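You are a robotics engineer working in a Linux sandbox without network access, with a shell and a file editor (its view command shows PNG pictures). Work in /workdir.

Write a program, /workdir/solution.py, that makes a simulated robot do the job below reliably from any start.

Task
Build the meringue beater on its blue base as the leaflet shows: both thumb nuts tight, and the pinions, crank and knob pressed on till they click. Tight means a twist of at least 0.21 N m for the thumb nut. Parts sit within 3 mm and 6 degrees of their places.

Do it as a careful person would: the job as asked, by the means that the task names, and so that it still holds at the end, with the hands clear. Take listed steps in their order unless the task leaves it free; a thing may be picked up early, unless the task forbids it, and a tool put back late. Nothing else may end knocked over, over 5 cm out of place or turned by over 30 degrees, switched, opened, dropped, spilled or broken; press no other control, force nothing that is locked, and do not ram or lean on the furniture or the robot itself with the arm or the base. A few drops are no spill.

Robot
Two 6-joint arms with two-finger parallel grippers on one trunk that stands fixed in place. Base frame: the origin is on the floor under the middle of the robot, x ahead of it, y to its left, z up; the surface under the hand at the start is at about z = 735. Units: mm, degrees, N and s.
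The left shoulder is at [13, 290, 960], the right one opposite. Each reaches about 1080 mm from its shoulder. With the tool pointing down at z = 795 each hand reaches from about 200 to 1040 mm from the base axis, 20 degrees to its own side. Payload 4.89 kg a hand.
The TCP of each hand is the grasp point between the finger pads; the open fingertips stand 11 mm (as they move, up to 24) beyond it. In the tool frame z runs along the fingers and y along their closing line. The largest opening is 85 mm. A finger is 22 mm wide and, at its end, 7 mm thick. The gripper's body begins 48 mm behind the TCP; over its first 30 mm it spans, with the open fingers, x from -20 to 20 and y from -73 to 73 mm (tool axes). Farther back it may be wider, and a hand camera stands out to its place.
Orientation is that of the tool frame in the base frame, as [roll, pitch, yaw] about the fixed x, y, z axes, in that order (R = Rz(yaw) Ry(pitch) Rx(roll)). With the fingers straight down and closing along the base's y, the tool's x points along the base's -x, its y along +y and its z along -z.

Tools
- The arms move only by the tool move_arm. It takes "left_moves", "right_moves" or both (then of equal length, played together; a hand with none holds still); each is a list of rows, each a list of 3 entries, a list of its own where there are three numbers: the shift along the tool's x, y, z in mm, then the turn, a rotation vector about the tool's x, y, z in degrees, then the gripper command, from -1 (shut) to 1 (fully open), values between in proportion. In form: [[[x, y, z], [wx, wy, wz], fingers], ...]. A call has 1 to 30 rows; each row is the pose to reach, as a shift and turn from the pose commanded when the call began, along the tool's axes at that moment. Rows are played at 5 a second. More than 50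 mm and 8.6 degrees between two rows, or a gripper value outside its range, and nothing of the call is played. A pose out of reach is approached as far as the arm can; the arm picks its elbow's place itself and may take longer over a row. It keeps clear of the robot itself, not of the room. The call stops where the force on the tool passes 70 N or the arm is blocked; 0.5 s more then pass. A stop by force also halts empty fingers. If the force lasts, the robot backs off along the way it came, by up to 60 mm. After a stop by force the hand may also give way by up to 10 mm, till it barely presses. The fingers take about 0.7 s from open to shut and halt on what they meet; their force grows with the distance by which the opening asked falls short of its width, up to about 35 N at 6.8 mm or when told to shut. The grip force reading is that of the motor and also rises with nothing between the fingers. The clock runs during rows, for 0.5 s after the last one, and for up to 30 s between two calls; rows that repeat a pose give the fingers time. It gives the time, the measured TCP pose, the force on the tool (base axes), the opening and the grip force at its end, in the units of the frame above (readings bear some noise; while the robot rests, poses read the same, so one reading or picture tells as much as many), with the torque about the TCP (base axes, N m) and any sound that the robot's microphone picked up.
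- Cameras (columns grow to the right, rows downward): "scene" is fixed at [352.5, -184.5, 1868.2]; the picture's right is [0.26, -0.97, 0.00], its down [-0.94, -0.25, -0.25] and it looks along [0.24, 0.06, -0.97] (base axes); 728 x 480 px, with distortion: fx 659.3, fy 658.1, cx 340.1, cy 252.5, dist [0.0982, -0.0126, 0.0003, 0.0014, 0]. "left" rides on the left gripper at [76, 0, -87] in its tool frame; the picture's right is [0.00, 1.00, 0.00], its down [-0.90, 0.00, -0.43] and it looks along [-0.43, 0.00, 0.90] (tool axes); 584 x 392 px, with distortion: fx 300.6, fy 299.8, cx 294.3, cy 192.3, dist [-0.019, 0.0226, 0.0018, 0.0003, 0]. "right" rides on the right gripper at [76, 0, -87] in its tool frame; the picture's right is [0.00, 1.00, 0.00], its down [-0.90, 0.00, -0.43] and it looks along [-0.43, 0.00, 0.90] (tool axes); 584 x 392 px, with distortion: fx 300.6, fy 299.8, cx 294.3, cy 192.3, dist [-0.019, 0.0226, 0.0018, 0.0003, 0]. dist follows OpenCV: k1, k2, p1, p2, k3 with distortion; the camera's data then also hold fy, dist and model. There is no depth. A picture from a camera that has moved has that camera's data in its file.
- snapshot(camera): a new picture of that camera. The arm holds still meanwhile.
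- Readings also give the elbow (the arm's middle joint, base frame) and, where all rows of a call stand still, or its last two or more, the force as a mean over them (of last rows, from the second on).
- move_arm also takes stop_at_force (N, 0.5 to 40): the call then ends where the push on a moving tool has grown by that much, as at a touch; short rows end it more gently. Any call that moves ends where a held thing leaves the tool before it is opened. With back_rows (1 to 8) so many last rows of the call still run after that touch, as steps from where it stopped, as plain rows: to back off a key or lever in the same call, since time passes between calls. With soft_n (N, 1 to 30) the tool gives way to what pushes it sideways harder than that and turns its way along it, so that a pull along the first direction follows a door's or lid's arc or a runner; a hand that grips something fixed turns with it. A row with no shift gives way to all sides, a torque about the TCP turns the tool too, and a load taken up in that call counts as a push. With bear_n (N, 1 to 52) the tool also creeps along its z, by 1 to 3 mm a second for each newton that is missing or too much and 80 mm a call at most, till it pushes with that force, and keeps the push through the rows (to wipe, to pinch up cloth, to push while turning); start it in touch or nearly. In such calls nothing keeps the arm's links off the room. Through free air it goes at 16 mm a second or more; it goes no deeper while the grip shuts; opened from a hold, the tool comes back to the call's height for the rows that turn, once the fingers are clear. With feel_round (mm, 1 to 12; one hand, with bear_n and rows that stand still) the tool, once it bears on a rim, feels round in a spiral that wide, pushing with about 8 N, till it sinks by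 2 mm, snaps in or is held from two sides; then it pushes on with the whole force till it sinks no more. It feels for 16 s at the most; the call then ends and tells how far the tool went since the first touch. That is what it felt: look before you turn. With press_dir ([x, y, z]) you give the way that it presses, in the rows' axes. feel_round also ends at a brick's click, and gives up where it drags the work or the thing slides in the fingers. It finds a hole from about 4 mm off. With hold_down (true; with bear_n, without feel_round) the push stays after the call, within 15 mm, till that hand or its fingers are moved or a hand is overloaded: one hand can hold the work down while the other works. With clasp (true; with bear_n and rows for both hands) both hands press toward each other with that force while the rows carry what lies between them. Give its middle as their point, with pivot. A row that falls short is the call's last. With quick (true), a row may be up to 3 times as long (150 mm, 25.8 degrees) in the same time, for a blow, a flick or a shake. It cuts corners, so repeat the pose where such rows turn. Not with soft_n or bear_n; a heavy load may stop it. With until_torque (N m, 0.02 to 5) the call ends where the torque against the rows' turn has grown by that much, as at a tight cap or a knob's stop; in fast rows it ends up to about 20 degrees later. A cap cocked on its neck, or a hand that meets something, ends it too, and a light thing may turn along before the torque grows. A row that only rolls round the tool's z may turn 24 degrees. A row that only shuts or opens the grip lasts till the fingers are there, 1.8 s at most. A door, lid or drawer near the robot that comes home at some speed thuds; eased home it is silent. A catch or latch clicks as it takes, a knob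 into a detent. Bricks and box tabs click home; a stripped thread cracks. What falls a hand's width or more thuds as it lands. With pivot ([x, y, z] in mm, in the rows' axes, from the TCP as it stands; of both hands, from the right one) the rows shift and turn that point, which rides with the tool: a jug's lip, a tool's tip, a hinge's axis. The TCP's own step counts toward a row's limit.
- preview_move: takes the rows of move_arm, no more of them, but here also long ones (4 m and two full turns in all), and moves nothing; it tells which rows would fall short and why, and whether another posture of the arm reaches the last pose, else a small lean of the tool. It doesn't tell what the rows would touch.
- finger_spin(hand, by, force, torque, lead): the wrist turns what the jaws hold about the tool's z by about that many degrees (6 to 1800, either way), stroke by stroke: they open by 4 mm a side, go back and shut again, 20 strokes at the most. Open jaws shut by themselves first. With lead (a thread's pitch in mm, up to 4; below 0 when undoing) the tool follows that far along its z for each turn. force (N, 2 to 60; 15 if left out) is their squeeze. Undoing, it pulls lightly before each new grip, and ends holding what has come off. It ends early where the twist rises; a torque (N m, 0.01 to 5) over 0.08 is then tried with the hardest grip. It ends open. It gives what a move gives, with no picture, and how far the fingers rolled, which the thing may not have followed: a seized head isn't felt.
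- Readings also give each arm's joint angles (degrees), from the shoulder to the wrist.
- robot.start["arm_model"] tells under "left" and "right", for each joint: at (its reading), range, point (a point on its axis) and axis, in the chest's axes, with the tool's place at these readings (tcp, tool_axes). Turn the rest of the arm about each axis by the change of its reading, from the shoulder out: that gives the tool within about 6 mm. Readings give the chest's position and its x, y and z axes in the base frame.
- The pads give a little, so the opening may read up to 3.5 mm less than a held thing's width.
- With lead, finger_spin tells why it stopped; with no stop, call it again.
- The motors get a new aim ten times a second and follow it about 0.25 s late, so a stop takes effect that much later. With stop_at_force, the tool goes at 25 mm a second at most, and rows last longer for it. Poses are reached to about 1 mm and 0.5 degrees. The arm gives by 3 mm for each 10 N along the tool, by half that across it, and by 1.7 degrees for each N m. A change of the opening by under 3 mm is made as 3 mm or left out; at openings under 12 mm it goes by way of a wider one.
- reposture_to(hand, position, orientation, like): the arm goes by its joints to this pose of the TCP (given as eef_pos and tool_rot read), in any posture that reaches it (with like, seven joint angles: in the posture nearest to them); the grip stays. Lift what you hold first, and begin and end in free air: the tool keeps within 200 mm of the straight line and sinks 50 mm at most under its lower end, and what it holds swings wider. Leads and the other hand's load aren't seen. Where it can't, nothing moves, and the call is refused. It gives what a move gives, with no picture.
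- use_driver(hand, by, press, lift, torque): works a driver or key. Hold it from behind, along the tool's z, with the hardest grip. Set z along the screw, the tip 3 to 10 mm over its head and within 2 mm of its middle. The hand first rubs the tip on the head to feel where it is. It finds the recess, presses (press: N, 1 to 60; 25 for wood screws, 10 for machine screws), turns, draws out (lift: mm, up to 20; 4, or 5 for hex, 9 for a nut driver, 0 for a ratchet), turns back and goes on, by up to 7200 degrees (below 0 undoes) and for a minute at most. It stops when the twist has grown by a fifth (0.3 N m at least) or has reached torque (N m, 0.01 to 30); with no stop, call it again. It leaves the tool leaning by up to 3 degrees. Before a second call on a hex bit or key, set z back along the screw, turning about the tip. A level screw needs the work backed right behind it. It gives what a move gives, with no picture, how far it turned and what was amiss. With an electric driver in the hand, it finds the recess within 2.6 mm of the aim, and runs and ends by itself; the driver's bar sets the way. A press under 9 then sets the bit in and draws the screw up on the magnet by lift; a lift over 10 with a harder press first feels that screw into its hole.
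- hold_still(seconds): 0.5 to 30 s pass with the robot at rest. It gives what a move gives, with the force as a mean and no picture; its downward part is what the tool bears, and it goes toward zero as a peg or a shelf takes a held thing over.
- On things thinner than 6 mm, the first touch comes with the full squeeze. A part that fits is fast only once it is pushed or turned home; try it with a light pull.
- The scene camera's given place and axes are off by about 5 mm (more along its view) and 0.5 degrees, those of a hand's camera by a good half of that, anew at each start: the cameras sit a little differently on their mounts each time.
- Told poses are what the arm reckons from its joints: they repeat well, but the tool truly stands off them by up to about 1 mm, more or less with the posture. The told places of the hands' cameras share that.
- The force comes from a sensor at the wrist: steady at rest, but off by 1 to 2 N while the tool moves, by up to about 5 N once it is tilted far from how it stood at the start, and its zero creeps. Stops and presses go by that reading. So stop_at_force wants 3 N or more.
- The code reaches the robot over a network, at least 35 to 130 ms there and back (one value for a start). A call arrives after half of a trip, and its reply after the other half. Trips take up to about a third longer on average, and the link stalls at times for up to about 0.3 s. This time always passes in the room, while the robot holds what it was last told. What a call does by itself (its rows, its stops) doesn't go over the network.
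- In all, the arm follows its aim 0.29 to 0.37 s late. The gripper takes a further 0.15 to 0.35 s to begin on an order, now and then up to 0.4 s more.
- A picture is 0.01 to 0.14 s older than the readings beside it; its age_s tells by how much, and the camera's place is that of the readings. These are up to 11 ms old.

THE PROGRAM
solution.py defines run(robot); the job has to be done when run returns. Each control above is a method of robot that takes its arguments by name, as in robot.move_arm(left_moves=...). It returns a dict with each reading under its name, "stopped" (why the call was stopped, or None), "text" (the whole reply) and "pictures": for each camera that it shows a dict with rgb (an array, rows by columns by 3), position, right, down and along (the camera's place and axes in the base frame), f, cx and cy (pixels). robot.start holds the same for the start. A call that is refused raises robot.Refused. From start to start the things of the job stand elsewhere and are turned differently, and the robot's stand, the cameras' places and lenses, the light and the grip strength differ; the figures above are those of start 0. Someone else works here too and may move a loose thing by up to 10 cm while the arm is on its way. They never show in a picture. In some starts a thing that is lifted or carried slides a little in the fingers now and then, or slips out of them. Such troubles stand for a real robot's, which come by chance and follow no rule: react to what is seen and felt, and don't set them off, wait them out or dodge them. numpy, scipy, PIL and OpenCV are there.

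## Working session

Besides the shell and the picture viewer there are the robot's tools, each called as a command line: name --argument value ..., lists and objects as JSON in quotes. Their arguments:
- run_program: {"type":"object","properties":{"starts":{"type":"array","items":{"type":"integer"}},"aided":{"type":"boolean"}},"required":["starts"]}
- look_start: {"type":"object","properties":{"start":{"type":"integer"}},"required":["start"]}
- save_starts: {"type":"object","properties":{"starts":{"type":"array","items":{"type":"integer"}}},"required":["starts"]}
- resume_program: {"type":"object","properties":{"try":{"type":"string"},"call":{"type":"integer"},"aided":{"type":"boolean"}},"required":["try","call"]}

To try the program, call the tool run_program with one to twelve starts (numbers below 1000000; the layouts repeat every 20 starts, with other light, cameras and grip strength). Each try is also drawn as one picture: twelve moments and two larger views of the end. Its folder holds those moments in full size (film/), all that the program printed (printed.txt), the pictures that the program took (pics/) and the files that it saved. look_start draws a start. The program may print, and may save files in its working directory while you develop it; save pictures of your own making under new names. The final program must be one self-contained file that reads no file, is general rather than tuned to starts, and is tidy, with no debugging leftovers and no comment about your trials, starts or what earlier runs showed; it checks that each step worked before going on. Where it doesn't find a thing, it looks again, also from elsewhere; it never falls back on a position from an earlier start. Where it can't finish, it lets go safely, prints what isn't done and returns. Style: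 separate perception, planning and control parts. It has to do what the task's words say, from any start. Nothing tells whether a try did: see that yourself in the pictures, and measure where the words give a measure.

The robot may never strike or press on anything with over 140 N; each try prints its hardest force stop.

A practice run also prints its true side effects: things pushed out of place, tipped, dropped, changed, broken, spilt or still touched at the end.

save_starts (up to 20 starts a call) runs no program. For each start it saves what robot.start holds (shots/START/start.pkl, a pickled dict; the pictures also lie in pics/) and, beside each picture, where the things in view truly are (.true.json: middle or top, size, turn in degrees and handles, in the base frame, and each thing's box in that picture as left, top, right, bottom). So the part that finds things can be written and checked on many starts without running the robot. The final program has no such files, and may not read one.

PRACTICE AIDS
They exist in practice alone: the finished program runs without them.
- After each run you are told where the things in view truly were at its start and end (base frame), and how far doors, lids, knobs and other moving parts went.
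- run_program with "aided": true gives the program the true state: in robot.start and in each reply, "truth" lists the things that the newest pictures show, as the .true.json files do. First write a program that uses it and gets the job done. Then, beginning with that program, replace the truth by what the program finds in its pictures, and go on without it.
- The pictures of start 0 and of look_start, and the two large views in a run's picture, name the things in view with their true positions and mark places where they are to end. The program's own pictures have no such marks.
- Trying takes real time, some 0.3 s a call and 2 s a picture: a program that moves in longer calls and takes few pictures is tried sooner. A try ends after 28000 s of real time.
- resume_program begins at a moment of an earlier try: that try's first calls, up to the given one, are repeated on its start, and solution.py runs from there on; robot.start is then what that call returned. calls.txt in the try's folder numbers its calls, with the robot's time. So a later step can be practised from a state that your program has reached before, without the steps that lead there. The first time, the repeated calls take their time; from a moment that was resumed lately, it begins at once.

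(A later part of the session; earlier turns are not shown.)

```bash
cd /workdir; cut -c1-170 runs/014_start11/log.txt | grep -v "detect" | head -190
```

```text
   8.7 mount left [ 74.2  -0.  -87.8] 0.98
  13.2    OFF [-1.5 -2.8  1.3] [ 311.5  452.8 1078.7] 15 [-151.8, -240.1, 1282.0]|left joints allow a turn about the tool's z of: [130.0, -210.0]|chest position: [0.1, 0.
  19.4 mount right [ 75.    0.  -87.2] 0.96
  82.1 mount left [ 74.2  -0.  -87.8] 0.98
  93.3 mount right [ 75.    0.  -87.2] 0.96
 101.2    OFF [ 0.4 -1.3  3.3] [ 309.6 -448.7 1076.7] 15 -151.9, -238.0, 1280.1]|right joints allow a turn about the tool's z of: [210.0, -130.0]|chest position: [0.1, 0.
 140.4 mount left [ 74.2  -0.  -87.8] 0.98
 151.9 mount right [ 74.9   0.1 -87.2] 0.99
 188.7 front -0.48
 188.7 TOW 22.7 (array([-27. ,  -7.2,   0. ]), (82.0, 0, 42))
 195.3    OFF [ 0.3  3.5 -1.4] [ 309.7  446.5 1081.4] 20 , -239.8, 1283.0]|left joints allow a turn about the tool's z of: [130.0, -210.0]|chest position: [0.1, 0.0, 960.
 203.4 TROUBLE the base cannot be taken that way
 203.4 recover
 203.4 TOW 22.9 (array([-27. ,  -7.2,   0. ]), (-82.0, 0, 42))
 219.5    p44 refit [-0.  -0.1  0.3] [ 0. -0. -0.] [878.3 -99.5  -0.2] h92.8 t0.1
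 226.2   took base lean 44 r [ 872.9 -173.   789.9] w14.1 F[-0.1  0.9  1.9] load [878.3 -99.6   0.1] h92.7 t0.1
 230.2   let go r [ 847.7 -179.1  790. ] w13.6 F[7.9 3.6 2.4] load [ 852.9 -105.5    0.3] h93.0 t0.2
 244.6    p46 track True [ 857.9 -105.4    0.4] h89.7 t0.0 
 244.6 TOW 6.5 (array([-11.1,  -1.3,   0. ]), (82.0, 0, 42))
 267.6    p49 refit [-0.  -0.1 -0.2] [0.1 0.1 0.1] [ 865.  -106.2   -0.3] h84.2 t0.0
 274.5   took base lean 44 l [874.7 -12.  790.2] w14.1 F[ 0.9 -2.2  0.7] load [ 864.9 -106.1   -0.5] h84.3 t0.1
 276.7   let go l [866.2 -10.8 790.4] w14.1 F[8.1 2.5 0. ] load [ 857.7 -105.1   -0.2] h84.7 t0.2
 280.7    OFF [2.  2.6 0.6] [865.3   0.6 804.2] 5 ]|right_elbow: [-149.0, -238.9, 1283.1]|left joints allow a turn about the tool's z of: [80.0, -260.0]|chest position: [
 292.7    p51 track True [ 860.7 -105.3   -1.6] h86.9 t0.0 
 292.7 TOW 11.9 (array([-17.8,  -1.3,   0. ]), (82.0, 0, 42))
 311.4    p54 refit [ 0.  -0.1  0. ] [0.1 0.  0. ] [ 860.4 -105.1   -0.3] h86.9 t0.1
 318.2   took base lean 44 l [865.5  -9.8 790.1] w14.1 F[-0.8 -0.8  1.2] load [ 860.3 -105.    -0.2] h86.9 t0.1
 321.0   let go l [849.8  -9.  790.2] w14.1 F[8.6 1.8 0.1] load [ 845.3 -104.2    0.1] h87.0 t0.4
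 325.2    OFF [2.7 2.4 0.4] [847.9   2.6 804.3] 5 ]|right_elbow: [-149.0, -238.9, 1283.1]|left joints allow a turn about the tool's z of: [90.0, -250.0]|chest position: [
 337.1    p56 track True [ 849.8 -104.3   -0.8] h90.1 t0.0 
 337.1 CARRY jar R lean 0 cost 2 from [ 633.4 -131.7] to seat
 343.0    OFF [1.6 1.7 2.9] [ 308.4  448.3 1077.1] 19 [-149.0, -238.9, 1283.1]|left joints allow a turn about the tool's z of: [130.0, -210.0]|chest position: [0.1, 0.0, 
 355.5    p59 refit [-0.2 -0.1  0.1] [-0.  -0.1 -0.7] [ 634.6 -132.1    0.1] h-0.5 t0.0
 362.2   took jar lean 0 r [ 593.  -106.9  845.4] w4.0 F[-0.3 -0.2 -0.3] load [ 634.5 -132.3    0.1] h-1.2 t0.1
 367.5    p60 in hand [ 0.1  0.4 -0.8] [-0.4 -0.   0. ] sup 0.32
 367.5    p60 track True [ 852.5 -104.4   -0.4] h92.0 t0.0 
 376.6    p61 in hand [-0.1  0.2 -0. ] [0. 0. 0.] sup 0.31
 376.6    p61 track True [ 852.2 -103.9   -0.3] h92.0 t0.1 
 380.0    touch short 4.1 r [805.9 -92.8 860.3] w4.0 F[ 0.2 -0.3 -2.5] load [ 852.2 -103.9   15.9] h17.1 t0.0
 380.0   let go r [805.9 -92.8 860.3] w4.0 F[ 0.2 -0.3 -2.5] load [ 852.2 -103.9   15.9] h17.1 t0.0
 384.9   p62 seated jar True [0.3 0.  1.2] tilt 0.3 yaw -74.8 sup 0.31 col 1.00
 384.9 CARRY seal L lean 0 cost 12 from [940.7 100.9] to seat
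 405.9    p65 refit [-0.  -0.  -0.2] [ 0.  -0.1 -0.8] [941.5 100.6  -0.2] h-3.4 t0.0
 412.8   took seal lean 0 l [895.2 116.9 761.7] w8.8 F[ 0.7 -0.5  0.8] load [941.5 100.6  -0.4] h-4.1 t0.1
 418.4    p66 in hand [ 0.7  0.  -1.3] [0.1 0.5 0.1] sup 0.75
 418.4    p66 track True [ 852.1 -104.1   -0.9] h92.3 t0.0 host [ 0.7 -0.  16.3] h-74.8 t0.4
 422.7    p67 in hand [ 0.   0.1 -0.3] [-0. -0.  0.] sup 0.75
 422.7    p67 track True [ 852.3 -104.3   -0.9] h92.2 t0.0 host [ 0.8  0.  16.2] h-74.8 t0.7
 426.0    touch short 8.2 l [815.9 -69.4 884.7] w8.8 F[ 1.2 -0.5 -0.7] load [ 850.9 -103.1  124.4] h-27.9 t0.2
 427.9    bear 10 {} l [815.9 -69.4 884.6] w8.8 F[-0.1  0.  10.1] load [ 851.  -103.1  124.5] h-27.8 t0.4 
 444.8    bear 10 {'feel_round': 3} l [816.  -71.1 882.4] w9.1 F[ 1.  -1.3  8.1] load [ 851.2 -104.5  122. ] h-27.6 t0.1 chest axes: [[1.0, 0.0, 0.0002], [0.0, 1.0, 0.0],
 444.8   let go l [816.  -71.1 882.4] w9.1 F[ 1.  -1.3  8.1] load [ 851.2 -104.5  122. ] h-27.6 t0.1
 448.7    OFF [ 0.3 -0.4  4.4] [814.5 -70.3 898.1] 5 |right_elbow: [-151.0, -238.9, 1281.0]|left joints allow a turn about the tool's z of: [240.0, -100.0]|chest position
 450.4   p68 seated seal True [ 0.9 -1.9  3.2] tilt 2.0 yaw -120.0 sup 0.72 col 0.55
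 450.4 CARRY deck R lean 0 cost 12 from [ 941.4 -328.5] to [ 600. -160.    0.] h0.0 t0.0
 473.6    p71 refit [ 0.1 -0.1 -0.1] [ 0.   0.2 -0. ] [ 942.6 -328.6   -0.5] h-96.6 t0.1
 480.6   took deck lean 0 r [ 931.  -328.   760.3] w14.4 F[-0.2  0.9  0.1] load [ 942.6 -328.6   -0.6] h-96.6 t0.3
 488.1    p72 in hand [-0.8  0.  -0.2] [-0.3 -0.3  0. ] sup 0.77
 493.2    touch short 2.9 r [ 599.5 -172.5  760.4] w14.4 F[0.2 0.4 1.3] load [ 599.6 -160.    -0.1] h0.1 t0.2
 493.2   let go r [ 599.5 -172.5  760.4] w14.4 F[0.2 0.4 1.3] load [ 599.6 -160.    -0.1] h0.1 t0.2
 498.4 CARRY deck R lean 0 cost 3 from [ 600. -160.] to seat
 517.6    p75 refit [-0.  -0.2 -0.1] [ 0.   0.  -0.1] [ 599.5 -160.4   -0.4] h0.2 t0.0
 524.7   took deck lean 0 r [ 600.  -172.3  760.1] w14.4 F[ 0.1 -0.3  0.7] load [ 599.5 -160.6   -0.5] h0.1 t0.1
 531.5    p76 in hand [-0.1 -0.  -0.4] [-0.1  0.1 -0.1] sup 0.74
 531.5    p76 track True [ 851.8 -104.    -0.2] h92.0 t0.0 
 533.6    p77 in hand [-0. -0.  0.] [-0.   0.1 -0. ] sup 0.75
 533.6    p77 track True [ 852.4 -104.2   -0.3] h92.1 t0.0 
 541.8    touch short 7.7 r [ 864.5 -103.7  896.7] w14.4 F[ 0.   0.4 -1.6] load [ 853.  -104.4  136.4] h92.0 t0.5
 543.8    bear 10 {} r [ 864.7 -103.4  895.1] w14.4 F[-1.7 -1.1  9.6] load [ 853.3 -104.   134.8] h92.0 t0.5 
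 543.8   let go r [ 864.7 -103.4  895.1] w14.4 F[-1.7 -1.1  9.6] load [ 853.3 -104.   134.8] h92.0 t0.5
 548.0    OFF [ 0.7 -0.3  5.5] [ 863.9 -102.9  909.6] 5 |right_elbow: [411.9, -333.1, 1183.1]|right joints allow a turn about the tool's z of: [160.0, -180.0]|chest posit
 549.7   p78 seated deck True [0.7 0.3 2.6] tilt 0.5 yaw -0.2 sup 0.77 col 0.65
 549.7 CARRY whisk L lean 30 cost 11 from [797.4 286.2] to seat
 578.2    p81 refit [-0. -0.  0.] [-0.  -0.  -0.6] [797.7 286.    0.3] h-1.8 t0.0
 584.9   took whisk lean 30 l [786.6 286.6 885.4] w7.7 F[ 0.6  0.4 -0.9] load [797.7 285.9   0.3] h-2.4 t0.1
 591.2    p82 in hand [-0.4 -0.   0.1] [ 0.   0.7 -0. ] sup 0.54
 591.2    p82 track True [ 851.5 -104.3   -0.8] h92.3 t0.0 host [  0.2  -0.8 134.5] h-0.2 t0.4
 594.7    p83 in hand [ 0.1 -0.  -0.1] [ 0.   0.1 -0. ] sup 0.48
 594.7    p83 track True [ 851.5 -104.4   -0.6] h92.2 t0.0 host [  0.1  -0.8 134.4] h-0.1 t0.4
 603.0    touch short 5.9 l [ 855.2 -120.   911.5] w7.7 F[ 1.1 -0.6  0.1] load [ 866.3 -126.    26.8] h-27.9 t0.4
 603.0   let go l [ 855.2 -120.   911.5] w7.7 F[ 1.1 -0.6  0.1] load [ 866.3 -126.    26.8] h-27.9 t0.4
 608.2   p84 seated left whisk True [ 1.3 -0.7  2.8] tilt 0.4 yaw -120.1 sup 0.71 col 0.64
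 608.2 CARRY whisk L lean 30 cost 14 from [786.6 216.5] to seat
 628.1    p87 refit [ 0.   0.2 -0. ] [ 0.2 -0.4  0.3] [856.2 220.4  14. ] h-170.2 t87.0
 635.2   took whisk lean 30 l [706.7 213.8 765.7] w8.0 F[ 0.4 -0.4 -1. ] load [856.2 220.9  14.5] h-171.6 t87.4
 642.8    p88 in hand [-0.4  0.1 -0.2] [-0.2 -0.1  0.3] sup 0.60
 642.8    p88 track True [ 851.7 -104.6   -1. ] h91.9 t0.0 host [  0.   -0.8 134.2] h-0.2 t0.3
 646.3    p89 in hand [ 0.  -0.1 -0.1] [-0.2  0.1  0.2] sup 0.52
 646.3    p89 track True [ 851.8 -104.8   -1.2] h92.1 t0.0 host [ -0.   -0.9 134. ] h-0.2 t0.5
 655.5    touch short 6.3 l [858.8 -75.  911.4] w8.0 F[ 0.8 -0.7  1.1] load [864.4 -84.1  26.6] h-73.0 t0.2
 657.4    bear 10 {} l [858.7 -74.8 911.2] w8.0 F[ 0.1 -0.4  9.2] load [864.9 -84.5  26.5] h-73.0 t0.5 
 664.5    STOP stopped in row 6 (left hand): it sank and bears again, or is held from two sides; the commanded pose is now the measured one 
 664.5    bear 10 {'feel_round': 3} l [856.5 -73.5 910.7] w7.7 F[ 2.8 -1.5  0.5] load [864.9 -83.6  26.1] h-72.8 t1.3 stopped in row 6 (left hand): it sank and bears agai
 664.5   let go l [856.5 -73.5 910.7] w7.7 F[ 2.8 -1.5  0.5] load [864.9 -83.6  26.1] h-72.8 t1.3
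 669.8   p90 seated right whisk True [-1.3  0.1  2.5] tilt 0.7 yaw -164.8 sup 0.74 col 0.59
 669.8 CARRY pinion R lean 0 cost 8 from [637.5 147.3] to seat
 695.8    p93 refit [-0.   0.   0.1] [-0. -0.  0.] [638.6 147.7   0.2] h3.1 t0.0
 702.7   took pinion lean 0 r [639.1 147.5 761.3] w20.8 F[0.1 0.3 0.3] load [638.6 147.7   0.3] h3.1 t0.0
 708.7    p94 in hand [ 0.1 -0.   0.2] [ 0.  -0.4 -0. ] sup 0.42
 708.7    p94 track True [ 851.5 -103.7   -0.9] h92.3 t0.1 host [-22.3 -13.1  27.2] h-120.1 t0.4
 711.2    p95 in hand [ 0.2 -0.  -0.3] [ 0.  -0.1 -0.1] sup 0.40
 711.2    p95 track True [ 851.8 -103.7   -0.8] h92.2 t0.1 host [-22.2 -13.1  27.2] h-120.1 t0.4
 715.6    touch short 6.9 r [ 865.7 -124.6  912. ] w20.8 F[-0.2  0.   0.8] load [ 864.9 -124.8  151.2] h62.6 t0.3
 715.6   let go r [ 865.7 -124.6  912. ] w20.8 F[-0.2  0.   0.8] load [ 864.9 -124.8  151.2] h62.6 t0.3
 720.6   p96 seated left pinion True [0.  0.1 4. ] tilt 0.9 yaw -29.8 sup 0.39 col 0.68
 720.6 PRESS left pinion
 724.1    p97 track True [ 851.7 -103.9   -1.1] h92.3 t0.1 host [-21.9 -13.2  27. ] h-120.1 t0.4
 730.4    touch short 5.4 r [ 864.7 -125.   925.4] w0.0 F[0.  0.6 1.1]
 732.7    bear 20 {'rows': 8} r [ 865.3 -124.9  923.8] w0.0 F[-2.3 -0.5 21.4] 
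 735.0    HEARD snap
 735.0    bear 30 {'rows': 8} r [ 865.2 -125.1  922.8] w0.0 F[-3.4 -0.8 29.8] 
 736.7    OFF [ 0.5 -0.3 17. ] [ 864.6 -124.8  925.8] 5 ight_elbow: [408.2, -344.0, 1192.1]|right joints allow a turn about the tool's z of: [190.0, -150.0]|chest positio
 738.6   p98 seated left pinion False [-0.3 -0.5  3.9] tilt 0.5 yaw -29.8 sup 0.36 col 0.63
 750.5    p100 track True [ 851.8 -104.1   -2.3] h92.4 t0.1 
 750.5   p100 seated left pinion False [0.1 0.2 2.2] tilt 0.7 yaw -29.9 sup 0.38 col 0.67
 750.5 TROUBLE the left pinion does not sit in its place
 750.5 recover
 750.5 CARRY pinion R lean 15 cost 13 from [ 865.6 -124.9] to seat
 766.7 TROUBLE the pinion is not where it was
 766.7 recover
 766.7 CARRY pinion R lean 30 cost 15 from [ 991.8 -144.8] to seat
 783.8    p107 refit [0.  0.  0.1] [-0.  -0.   0.2] [ 992.6 -144.5   -0.1] h22.7 t0.0
 790.7   took pinion lean 30 r [ 989.4 -154.6  765.3] w20.3 F[ 0.2 -0.9  3.3] load [ 992.6 -144.5    0. ] h22.9 t0.0
 797.1    p108 in hand [0.1 0.4 1.1] [ 0.1  0.2 -0.2] sup 0.41
 797.1    p108 track True [ 852.  -103.9   -1.7] h91.9 t0.0 host [-21.9 -12.6  26.8] h-120.1 t0.3
 799.6    p109 in hand [ 0.1  0.3 -0.2] [ 0.1 -0.5 -0.3] sup 0.36
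 799.6    p109 track True [ 852.4 -103.9   -1.6] h91.7 t0.0 host [-21.8 -12.1  26.7] h-120.1 t0.2
 802.5    touch short 21.5 r [ 854.6 -123.2  929.1] w20.0 F[0.  0.4 1. ] load [ 865.3 -124.8  164.9] h-58.3 t0.4
 804.4    bear 10 {} r [ 854.7 -123.2  929.1] w20.0 F[-0.9 -0.4  9.3] load [ 865.4 -124.7  164.9] h-58.4 t0.5 
 820.0    HEARD thud
 820.0    STOP stopped in row 6 (right hand): the held thing left the tool; the commanded pose is now the measured one 
 820.0 TROUBLE the pinion slipped out of the fingers
 820.0 recover
 820.0   let go r [ 860.  -127.1  925.2] w0.0 F[-0.5 -1.1  2.7] load [ 870.5 -128.2  161. ] h-55.8 t0.2
 846.2 TROUBLE the pinion is not where it was
 846.2 recover
 857.0 mount left [ 74.2  -0.  -87.8] 0.98
 867.5 mount right [ 74.9   0.1 -87.2] 0.99
 906.7 CARRY pinion R lean 30 cost 17 from [1013.2 -254.4] to seat
 914.4    OFF [-0.7 -1.3  2.7] [ 310.7  451.3 1077.3] 21 -240.0, 1281.9]|left joints allow a turn about the tool's z of: [130.0, -210.0]|chest position: [-0.1, -0.0, 960.
 929.5    p130 refit None [1014.9 -259.1    0. ] h23.7 t0.0
 929.5 TROUBLE the pinion has moved
 929.5 recover
 932.9 CARRY pinion R lean 30 cost 20 from [1015.2 -259.4] to seat
 951.3    p133 refit None [1015.2 -259.2    0. ] h23.0 t0.0
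 951.3 TROUBLE the pinion has moved
 951.3 recover
 956.7    OFF [-1.7  0.1 -2.8] [ 311.7 -450.1 1082.8] 21 ow: [-150.0, -244.0, 1285.0]|right joints allow a turn about the tool's z of: [210.0, -130.0]|chest position: [-0
 965.4 mount left [ 74.2  -0.  -87.8] 0.98
 976.3 mount right [ 74.9   0.1 -87.2] 0.99
 988.8    OFF [0.6 0.1 3. ] [1009.1  153.8  977.8] 20 149.1, -240.1, 1284.0]|left joints allow a turn about the tool's z of: [160.0, -180.0]|chest position: [-0.1, -0.0, 
1022.1 mount left [ 74.2  -0.  -87.8] 0.98
1033.1 mount right [ 74.9   0.1 -87.2] 0.99
1080.2 mount left [ 74.2  -0.  -87.8] 0.98
1084.5    OFF [-1.  -2.6  1.2] [ 311.   452.6 1078.8] 15 152.1, -241.1, 1282.2]|left joints allow a turn about the tool's z of: [130.0, -210.0]|chest position: [-0.1, -0.
1090.6 mount right [ 74.9   0.1 -87.2] 0.99
1143.5 mount left [ 74.2  -0.  -87.8] 0.98
1147.8    OFF [0.5 2.1 2.2] [ 309.5  447.9 1077.8] 15 151.1, -240.9, 1283.1]|left joints allow a turn about the tool's z of: [130.0, -210.0]|chest position: [-0.1, -0.0, 
1154.4 mount right [ 74.9   0.1 -87.2] 0.99
1199.9 mount left [ 74.2  -0.  -87.8] 0.98
1210.8 mount right [ 74.9   0.1 -87.2] 0.99
1257.3 mount left [ 75.   -0.1 -88.3] 0.98
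1267.7 mount right [ 74.9   0.1 -87.2] 0.99
1303.6 TROUBLE the pinion cannot be found or taken
1303.6 recover
1316.1 mount left [ 75.   -0.1 -88.3] 0.98
1326.9 mount right [ 74.9   0.1 -87.2] 0.99
1341.2 mount left [ 75.   -0.1 -88.3] 0.98
1352.0 mount right [ 74.9   0.1 -87.2] 0.99
1363.9 mount left [ 75.   -0.1 -88.3] 0.98
1374.3 mount right [ 74.9   0.1 -87.2] 0.99
1387.1 mount left [ 75.   -0.1 -88.3] 0.98
1398.0 mount right [ 74.9   0.1 -87.2] 0.99
1403.1    OFF [0.  1.6 3.3] [ 310.  -451.6 1076.7] 15 238.8, 1282.0]|right joints allow a turn about the tool's z of: [210.0, -130.0]|chest position: [-0.1, -0.0, 960.2]|
1409.7 mount left [ 75.   -0.1 -88.3] 0.98
1420.7 mount right [ 74.9   0.1 -87.2] 0.99
1426.6    OFF [ 0.7 -2.8  0.9] [ 309.3 -447.2 1079.1] 15 ow: [-153.9, -242.0, 1281.0]|right joints allow a turn about the tool's z of: [210.0, -130.0]|chest position: [-0
1432.8 mount left [ 75.   -0.1 -88.3] 0.98
1443.2 mount right [ 74.9   0.1 -87.2] 0.99
1443.2 TROUBLE the pinion cannot be found or taken
1443.2 recover
1448.2    OFF [ 1.2 -3.4  0.6] [ 308.8 -446.6 1079.4] 15 53.9, -239.9, 1279.8]|right joints allow a turn about the tool's z of: [210.0, -130.0]|chest position: [-0.1, -0.
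1454.7 mount left [ 75.   -0.1 -88.3] 0.98
1465.8 mount right [ 74.9   0.1 -87.2] 0.99
1477.6 mount left [ 75.   -0.1 -88.3] 0.98
1488.7 mount right [ 74.9   0.1 -87.2] 0.99
1500.7 mount left [ 75.   -0.1 -88.3] 0.98
1511.2 mount right [ 74.9   0.1 -87.2] 0.99
1516.3    OFF [-1.2  2.7  1.5] [ 311.2 -452.7 1078.5] 15 ght_elbow: [-149.1, -239.1, 1282.9]|right joints allow a turn about the tool's z of: [210.0, -130.0]|chest positi
1522.9 mount left [ 75.   -0.1 -88.3] 0.98
```

```bash
cd /workdir; for s in 0 3; do echo == $s; cut -c1-150 runs/014_start$s/log.txt | grep -E "seated|TROUBLE|HEARD|bear|touch|STOP|spun|CARRY|PRESS|SCREW" ; done
```

```text
== 0
  18.6 CARRY jar L lean 0 cost 2 from [476.7 150.3] to seat
  61.0 TROUBLE the jar has moved
  61.0 CARRY jar L lean 0 cost 2 from [477.3 149.9] to seat
 117.1    touch short 3.6 l [633.1 -57.3 861.1] w4.0 F[-0.4  0.2 -1.8] load [680.7 -56.   15.9] h-29.2 t0.2
 122.1   p18 seated jar True [ 0.8 -0.2  0.5] tilt 0.4 yaw 60.2 sup 0.52 col 1.00
 122.1 CARRY whisk L lean 0 cost 16 from [784.6 182.1] to [380. 240.   0.] h0.0 t0.0
 164.6    touch short 2.5 l [381.9 239.  884.7] w8.1 F[-0.1  0.2  0.5] load [379.4 238.7  -0.6] h-15.0 t0.4
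 166.5    HEARD thud
 169.9 CARRY seal L lean 0 cost 9 from [719.9 150.4] to seat
 207.7    touch short 7.4 l [631.4 -56.9 885.5] w8.7 F[0.7 0.1 1.2] load [679.8 -55.8 124.5] h-43.8 t0.1
 209.7    bear 10 {} l [631.5 -57.  885.2] w8.7 F[-2.2  2.1 10.5] load [679.9 -55.7 124.2] h-43.7 t0.2 
 226.6    bear 10 {'feel_round': 3} l [630.9 -56.8 881.2] w9.3 F[ 1.1 -0.5  8.1] load [679.1 -54.1 120. ] h-41.8 t0.6 chest axes: [[1.0, 0.0, 0.0001],
 232.4   p28 seated seal True [-0.5  1.1  1.8] tilt 0.4 yaw 48.3 sup 0.73 col 0.63
 232.4 CARRY deck R lean 0 cost 2 from [ 731.8 -307. ] to seat
 277.2    touch short 3.2 r [668.3 -56.2 892.3] w14.3 F[ 0.5 -0.1  1.3] load [680.6 -56.2 131.8] h-89.2 t0.1
 282.2   p34 seated deck True [-0.9 -0.   0. ] tilt 0.5 yaw 0.1 sup 0.73 col 0.67
 282.2 CARRY whisk L lean 0 cost 3 from [380. 240.] to seat
 316.2 TROUBLE the whisk cannot be taken that way
 316.2 CARRY whisk L lean 87 cost 21 from [452.9 227.8] to [440.  169.9  13.4] h-90.0 t86.7
 358.3    touch short 3.5 l [440.6  81.3 766.6] w4.3 F[-0.5  0.1  1. ] load [440.3 169.6  14.4] h-85.9 t87.0
 363.5 CARRY whisk R lean 30 cost 11 from [440. 100.] to seat
 424.4    touch short 3.5 r [657.6 -38.1 908.7] w8.1 F[ 0.6 -0.8  2.4] load [668.1 -34.9  24.7] h0.8 t0.2
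 429.3   p50 seated left whisk True [1.6 0.8 0.2] tilt 0.4 yaw 90.0 sup 0.76 col 0.56
 429.3 CARRY whisk L lean 87 cost 22 from [576.6 204.8] to [ 380.  -109.9   13.4] h90.0 t86.7
 471.9    touch short 2.8 l [380.4 -21.8 765.2] w4.3 F[ 0.  -0.1  0.4] load [ 380.2 -109.7   13.6] h89.8 t87.0
 476.9 CARRY whisk L lean 30 cost 11 from [380. -40.] to seat
 509.8 TROUBLE the left hand has no free way
 512.2 TROUBLE the left hand has no free way
 524.8    touch short 3.7 l [430.8 105.8 885.3] w8.1 F[ 0.  -0.5  1. ] load [440.5  99.4   0.8] h-44.7 t0.3
 537.9 CARRY whisk L lean 0 cost 3 from [439.7  99.6] to seat
 580.2    touch short 3.8 l [667.6 -77.1 909.3] w8.1 F[ 0.7 -0.3  0.7] load [667.3 -77.   24.5] h-73.8 t0.1
 585.4   p66 seated right whisk True [-0.6 -1.3  0.8] tilt 0.6 yaw 15.2 sup 0.82 col 0.77
 585.4 CARRY pinion L lean 0 cost 7 from [578.6  66.9] to seat
 631.3    touch short 5.6 l [668.9 -35.7 911.2] w20.8 F[-0.1 -0.2  0.8] load [667.7 -35.1 150.6] h-14.1 t0.2
 636.2   p72 seated left pinion True [ 0.3 -0.4  2.2] tilt 0.6 yaw 107.1 sup 0.32 col 0.63
 636.2 PRESS left pinion
 655.5    touch short 5.0 r [667.9 -35.6 924.1] w0.0 F[0.6 0.1 1.5]
 657.8    bear 20 {'rows': 8} r [668.  -35.5 923.9] w0.0 F[-3.3 -1.7 21. ] 
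 660.1    HEARD snap
 660.1    bear 30 {'rows': 8} r [667.8 -35.7 922.5] w0.0 F[-5.5 -3.3 30.7] 
 663.5   p74 seated left pinion False [-0.6  0.   2.1] tilt 0.8 yaw 139.4 sup 0.37 col 0.75
 672.6   p76 seated left pinion True [0.  0.1 1.4] tilt 0.4 yaw 139.7 sup 0.33 col 0.61
 672.6 CARRY pinion R lean 0 cost 7 from [ 565.3 -131.4] to seat
 703.9    touch short 5.5 r [669.5 -75.3 911. ] w20.8 F[0.1 0.5 1.6] load [668.6 -76.4 149.8] h0.6 t0.3
 708.9   p82 seated right pinion True [0.4 0.  3.6] tilt 1.0 yaw 90.2 sup 0.37 col 0.74
 708.9 PRESS right pinion
 719.4    touch short 3.4 r [668.9 -77.  924. ] w0.0 F[-0.1  0.4  1.6]
 721.7    bear 20 {'rows': 8} r [669.  -77.  923.6] w0.0 F[-3.5 -1.6 21. ] 
 724.1    HEARD snap
 724.1    bear 30 {'rows': 8} r [668.9 -77.  922.7] w0.0 F[-5.9 -2.3 29.1] 
 727.7   p84 seated right pinion False [-0.5  0.2  2.7] tilt 0.7 yaw 123.0 sup 0.36 col 0.71
 736.1   p86 seated right pinion True [-0.1 -0.1  1.4] tilt 0.2 yaw 123.1 sup 0.32 col 0.60
 736.1 CARRY gear R lean 0 cost 4 from [ 525.7 -447.3] to seat
 780.5   p92 seated drive gear True [ 0.6  0.2 -1. ] tilt 0.7 yaw 136.0 sup 0.31 col 0.40
 780.5 CARRY bridge R lean 0 cost 10 from [ 615.2 -305.2] to seat
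 815.5    touch short 3.8 r [692.9 -55.8 920.4] w47.7 F[0.3 0.2 0.9] load [681.3 -55.8 165.3] h-89.2 t0.2
 820.8   p98 seated bridge True [ 0.1 -0.1  0.1] tilt 0.7 yaw -0.1 sup 0.90 col 0.72
 820.8 CARRY nut L lean 0 cost 8 from [572.7 159.2] to seat
 860.3    touch short 17.1 l [679.9  26.4 949.3] w27.6 F[-0.5  0.4 -0.4] load [679.9  25.6 185.9] h-74.0 t0.4
 862.2    bear 10 {} l [679.3  26.5 942. ] w27.3 F[-1.2  0.5 10.6] load [679.3  25.7 178.6] h-74.0 t0.3 
 867.8   p104 seated left thumb nut True [ 0.1 -0.2  6.8] tilt 0.5 yaw 15.0 sup 0.66 col 0.71
 867.8 SCREW left thumb nut
 927.9    spun 720.0 6 [679.  26. 939.] [  0.5  -0.6 -58.7]
 980.9    spun 720.0 6 [678.9  25.7 936.8] [  1.3  -1.2 -58.1]
1035.2    spun 720.0 6 [678.9  25.9 935.3] [  1.3  -1.5 -57.9]
1048.7    STOP the twist at the wrist rose to the torque asked for 
1048.7    spun 8.0 2 [679.   25.7 935.4] [  0.8  -0.8 -82.3]
1052.1   p106 seated left thumb nut True [-0.4 -0.3 -0.5] tilt 0.9 yaw 15.0 sup 0.70 col 0.70
1052.1 CARRY nut R lean 0 cost 7 from [521.8  -8.5] to seat
1091.2    touch short 17.2 r [ 682.5 -138.5  948.6] w27.9 F[-0.1  0.2  1.4] load [ 682.7 -137.2  185.7] h46.5 t0.3
1093.1    bear 10 {} r [ 681.7 -138.4  941.2] w27.9 F[-2.  -0.7 10.6] load [ 682.  -137.1  178.3] h46.5 t0.2 
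1098.8   p112 seated right thumb nut True [-0.2 -0.2  6.7] tilt 0.2 yaw 135.2 sup 0.62 col 0.75
1098.8 SCREW right thumb nut
1161.7    spun 720.0 6 [ 681.6 -138.1  938.7] [-0.4 -0.1 31.9]
1216.3    spun 720.0 6 [ 681.5 -138.2  936.5] [-0.2  0.3 32.3]
1270.6    spun 720.0 6 [ 681.9 -137.8  934.1] [-0.6 -0.7 32.5]
1283.5    STOP the twist at the wrist rose to the torque asked for 
1283.5    spun 18.0 2 [ 682.2 -138.   934.1] [-0.3 -0.5 10.7]
1287.0   p114 seated right thumb nut True [-0.4 -0.1 -1. ] tilt 0.4 yaw 135.2 sup 0.74 col 0.60
1287.0 CARRY crank L lean 70 cost 18 from [ 410.4 -200.6] to [540.  160.    3.7] h90.0 t22.0
1336.3    touch short 2.8 l [535.2 160.2 772.8] w20.1 F[0.1 0.4 0.7] load [540.4 160.    3.4] h90.0 t22.0
1341.5 CARRY crank L lean 0 cost 5 from [540. 183.] to seat
1381.3    touch short 11.9 l [700.2 -55.3 948.6] w20.1 F[ 0.3  0.9 -0.8] load [700.3 -56.4 183.5] h-88.9 t0.0
1383.2    bear 10 {} l [700.2 -54.7 938.9] w20.1 F[-0.3 -0.6  9.8] load [700.4 -55.8 173.8] h-88.9 t0.1 
1389.0   p124 seated crank True [ 0.7 -0.  -0.4] tilt 1.7 yaw 0.5 sup 0.52 col 0.91
1389.0 PRESS crank
1407.6    touch short 6.0 r [701.8 -55.9 954. ] w0.0 F[0.  0.1 2. ]
1409.9    bear 20 {'rows': 8} r [701.9 -55.9 953.7] w0.0 F[-0.4 -0.7 20.3] 
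1412.2    HEARD snap
1412.2    bear 30 {'rows': 8} r [701.9 -55.5 952.6] w0.0 F[-3.7 -4.  29.9] 
1415.8   p126 seated crank True [-0.   0.3 -0.7] tilt 1.9 yaw 0.2 sup 0.64 col 0.90
1415.8 CARRY knob L lean 40 cost 11 from [819.1 396.9] to seat
1471.5    touch short 3.8 l [689.9 -97.7 959.2] w24.5 F[-1.4 -0.2  1.7] load [ 702.2 -104.2  185.3] h-28.5 t0.5
1476.6   p132 seated knob True [ 0.1 -0.8  0.8] tilt 0.9 yaw 24.0 sup 0.63 col 1.00
1476.6 PRESS knob
1495.8    touch short 4.9 r [ 701.5 -103.5  979.2] w0.0 F[ 0.  -0.2  2.1]
1498.1    HEARD snap
1498.1    bear 20 {'rows': 8} r [ 702.1 -104.5  977. ] w0.0 F[ 0.5 -4.4 19. ] 
1501.7   p134 seated knob True [-0.2  0.1  1.2] tilt 1.5 yaw 63.0 sup 0.43 col 1.00
== 3
  19.2 CARRY jar L lean 0 cost 2 from [546.1 396.2] to seat
  48.8 TROUBLE the right hand was held up on its way
  48.8 CARRY jar L lean 0 cost 2 from [546.1 396.2] to seat
  87.8    touch short 4.2 l [631.5 -57.2 860.5] w4.1 F[ 0.9  0.2 -1. ] load [678.8 -56.5  15.8] h-60.4 t0.2
  92.9   p11 seated jar True [0.1 0.1 1.3] tilt 0.1 yaw 29.4 sup 0.45 col 1.00
  92.9 CARRY seal L lean 0 cost 9 from [690.8 143.2] to seat
 131.0    touch short 6.0 l [631.1 -70.2 883.1] w9.2 F[-0.2  0.  -0.2] load [678.1 -57.4 122.7] h-15.2 t0.1
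 136.1   p17 seated seal False [-0.1  0.1  5.3] tilt 1.4 yaw 74.7 sup 0.86 col 0.50
 145.4   p19 seated seal True [ 0.5 -1.   4.7] tilt 2.7 yaw 74.3 sup 0.88 col 0.58
 145.4 CARRY deck R lean 0 cost 2 from [ 738.4 -306.8] to seat
 190.2    touch short 3.4 r [667.2 -56.7 892.5] w14.4 F[ 0.4  0.4 -1.3] load [679.8 -56.7 132. ] h-89.8 t0.4
 195.4   p25 seated deck True [-0.3  0.5 -0.2] tilt 0.5 yaw 0.3 sup 0.72 col 0.63
 195.4 CARRY whisk L lean 0 cost 3 from [770.1 184.1] to seat
 250.9   p31 seated left whisk True [ 1.3 -0.3 -0.9] tilt 0.5 yaw 74.8 sup 0.79 col 0.76
 250.9 CARRY whisk R lean 0 cost 3 from [784.2  18.4] to seat
 299.9    touch short 9.3 r [665.7 -77.2 915. ] w8.0 F[ 1.2 -0.5 -0.9] load [666.6 -77.2  30. ] h29.7 t0.3
 301.8    bear 10 {} r [665.6 -77.3 909.4] w8.0 F[ 1.7 -3.4  9.8] load [667.1 -76.3  24.4] h29.7 t0.5 
 307.5   p37 seated right whisk True [ 1.2  1.7 -0. ] tilt 0.7 yaw 120.1 sup 0.74 col 0.86
 307.5 CARRY pinion L lean 0 cost 6 from [497.6 188.9] to seat
 349.4    touch short 4.2 l [666.8 -35.9 909.5] w21.1 F[ 0.5 -0.1  1.5] load [667.1 -35.9 149.1] h59.9 t0.1
 354.6   p43 seated left pinion True [-0.  -0.4  1.6] tilt 0.5 yaw 149.9 sup 0.38 col 0.69
 354.6 PRESS left pinion
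 373.7    touch short 5.6 r [666.7 -35.8 924.2] w0.0 F[0.2 0.6 0.5]
 376.0    bear 20 {'rows': 8} r [666.7 -35.6 924. ] w0.0 F[-3.4 -1.7 19.8] 
 378.4    HEARD snap
 378.4    bear 30 {'rows': 8} r [666.4 -35.7 922.9] w0.0 F[-5.6 -0.4 29.9] 
 381.9   p45 seated left pinion True [-0.8  0.2  1.5] tilt 0.9 yaw 150.2 sup 0.36 col 0.59
 381.9 CARRY pinion R lean 0 cost 7 from [ 450.7 -101.1] to seat
 417.7    touch short 5.6 r [666.3 -76.8 911. ] w21.1 F[-0.4  0.8  1. ] load [666.5 -76.7 150.1] h-45.4 t0.2
 422.8   p51 seated right pinion True [0.1 0.  3.5] tilt 1.1 yaw 44.7 sup 0.37 col 0.49
 422.8 PRESS right pinion
 434.4    touch short 3.9 r [666.4 -77.2 924.3] w0.0 F[0.2 0.3 0.9]
 436.7    bear 20 {'rows': 8} r [666.4 -77.2 924. ] w0.0 F[-3.3 -1.4 18.9] 
 439.1    HEARD snap
 439.1    bear 30 {'rows': 8} r [666.2 -77.7 922.9] w0.0 F[-5.9 -2.5 30.9] 
 442.7   p53 seated right pinion False [-1.   0.6  2.2] tilt 0.7 yaw 45.0 sup 0.37 col 0.66
 450.7   p55 seated right pinion True [-0.1  0.1  0.6] tilt 0.5 yaw 77.6 sup 0.34 col 0.59
 450.7 CARRY gear R lean 0 cost 3 from [ 451.2 -176.3] to seat
 493.8   p61 seated drive gear True [ 0.3 -0.7 -1.9] tilt 0.8 yaw 150.8 sup 0.37 col 0.40
 493.8 CARRY bridge R lean 0 cost 10 from [ 630.4 -289.9] to seat
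 529.2    touch short 3.2 r [690.8 -56.7 924. ] w47.6 F[-0.2  0.2  1. ] load [679.2 -56.5 165.3] h-89.7 t0.2
 534.4   p67 seated bridge True [-0.2  0.2  0. ] tilt 0.6 yaw -0.1 sup 0.90 col 0.76
 534.4 CARRY nut R lean 0 cost 8 from [ 555.2 -359.6] to seat
 571.5    touch short 17.7 r [677.4  25.3 950.5] w27.6 F[0.8 0.  1.1] load [678.3  25.4 187. ] h0.6 t0.1
 573.4    bear 10 {} r [678.3  25.5 949.4] w27.6 F[ 1.9 -0.2  6.9] load [679.4  25.6 185.9] h0.6 t0.4 
 576.6    STOP stopped in row 6 (right hand): it sank and bears again, or is held from two sides; the commanded pose is now the measured one 
 576.6    bear 10 {'feel_round': 3} r [679.1  25.4 941.4] w27.2 F[0.7 0.6 1.7] load [680.   25.6 177.9] h0.6 t0.4 stopped in row 6 (right hand): it sa
 581.8   p73 seated left thumb nut True [1.2 0.6 6.3] tilt 0.2 yaw 89.9 sup 0.67 col 0.69
 581.8 SCREW left thumb nut
 644.0    spun 720.0 5 [679.2  25.3 937.1] [   0.9   -0.3 -149.3]
 698.1    spun 720.0 5 [679.3  25.1 934.7] [  -0.2   -0.2 -149.3]
 750.8    spun 720.0 5 [679.6  25.  932.3] [  -1.2    0.9 -149. ]
 772.6    STOP the twist at the wrist rose to the torque asked for 
 772.6    spun 7.0 2 [679.4  25.1 932.4] [ 0.3  0.7 14.7]
 776.1   p75 seated left thumb nut True [0.8 1.1 0.4] tilt 0.8 yaw 89.8 sup 0.72 col 0.61
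 776.1 CARRY nut R lean 0 cost 7 from [542.7 -20.5] to seat
 813.0    touch short 19.6 r [ 679.3 -139.6  949.1] w28.0 F[-0.1 -0.3  0.3] load [ 679.5 -138.6  188. ] h45.4 t0.2
 814.9    bear 10 {} r [ 678.6 -139.6  940.4] w28.0 F[-6.3 -3.6 10.7] load [ 678.8 -138.7  179.3] h45.3 t0.3 
 820.8   p81 seated right thumb nut True [-0.7 -0.   6. ] tilt 2.6 yaw 134.9 sup 0.63 col 0.84
 820.8 SCREW right thumb nut
 883.3    spun 720.0 6 [ 679.2 -139.   937.2] [ 1.   0.2 -0. ]
 938.6    spun 720.0 6 [ 679.3 -139.1  934.7] [ 1.5  0.2 -0. ]
 994.5    spun 720.0 6 [ 678.4 -138.6  932.5] [1.6 0.4 0.5]
1007.8    STOP the twist at the wrist rose to the torque asked for 
1007.8    spun 0.0 2 [ 678.3 -139.   932.4] [ 0.6  0.4 -8.6]
1011.3   p83 seated right thumb nut True [-1.2 -0.3 -1.1] tilt 1.6 yaw 134.9 sup 0.74 col 0.62
1011.3 CARRY crank R lean 70 cost 18 from [ 453.4 -277.7] to [540.  160.    3.7] h90.0 t22.0
1057.2    touch short 2.8 r [534.2 160.5 772.9] w20.0 F[0.4 0.  0.2] load [539.6 160.4   3.4] h89.9 t21.9
1062.4 CARRY crank L lean 0 cost 5 from [540. 183.] to seat
1108.3    touch short 15.8 l [698.7 -60.4 951.6] w20.0 F[0.  1.2 1.4] load [698.1 -59.8 187.5] h-90.1 t0.1
1110.2    bear 10 {} l [698.7 -60.5 951.6] w20.0 F[-0.7  1.5 10.1] load [698.1 -59.9 187.5] h-90.1 t0.1 
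1116.5    STOP stopped in row 6 (left hand): it sank and bears again, or is held from two sides; the commanded pose is now the measured one 
1116.5    bear 10 {'feel_round': 3} l [698.1 -58.6 939.4] w20.0 F[0.5 0.2 1.4] load [697.9 -58.5 175.3] h-90.0 t1.3 stopped in row 6 (left hand): it s
1121.5   p93 seated crank True [ 0.9  0.2 -1. ] tilt 1.6 yaw -2.2 sup 0.44 col 0.93
1121.5 PRESS crank
1140.3    touch short 6.6 r [700.  -58.7 954.2] w0.0 F[0.3 0.5 1.3]
1142.7    bear 20 {'rows': 8} r [700.4 -57.7 953.7] w0.0 F[-2.7  1.6 19.6] 
1145.0    HEARD snap
1145.0    bear 30 {'rows': 8} r [700.3 -57.8 952.6] w0.0 F[-4.7  2.6 29.1] 
1148.7   p95 seated crank True [-0.1  0.6 -2.4] tilt 1.0 yaw -1.0 sup 0.65 col 0.93
1148.7 CARRY knob R lean 40 cost 10 from [327.4  48. ] to seat
1188.1    touch short 18.3 r [ 687.5 -109.3  972.9] w24.8 F[ 0.5  0.2 -0.9] load [ 699.8 -105.3  199.5] h16.2 t0.0
1190.0    bear 10 {} r [ 687.7 -109.5  958.1] w24.8 F[ 0.  -1.8  4.3] load [ 700.2 -105.5  184.8] h16.2 t0.3 
1195.4   p101 seated knob True [-0.7 -1.1  0.2] tilt 2.0 yaw -146.8 sup 0.68 col 1.00
1195.4 PRESS knob
1207.0    touch short 5.1 r [ 697.6 -107.1  979.1] w0.0 F[0.5 0.3 1.2]
1209.3    HEARD snap
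1209.3    bear 20 {'rows': 8} r [ 698.6 -107.9  977.1] w0.0 F[-0.9 -3.8 20.2] 
1213.0   p103 seated knob True [0.5 0.4 0.2] tilt 1.6 yaw 135.5 sup 0.32 col 1.00
```

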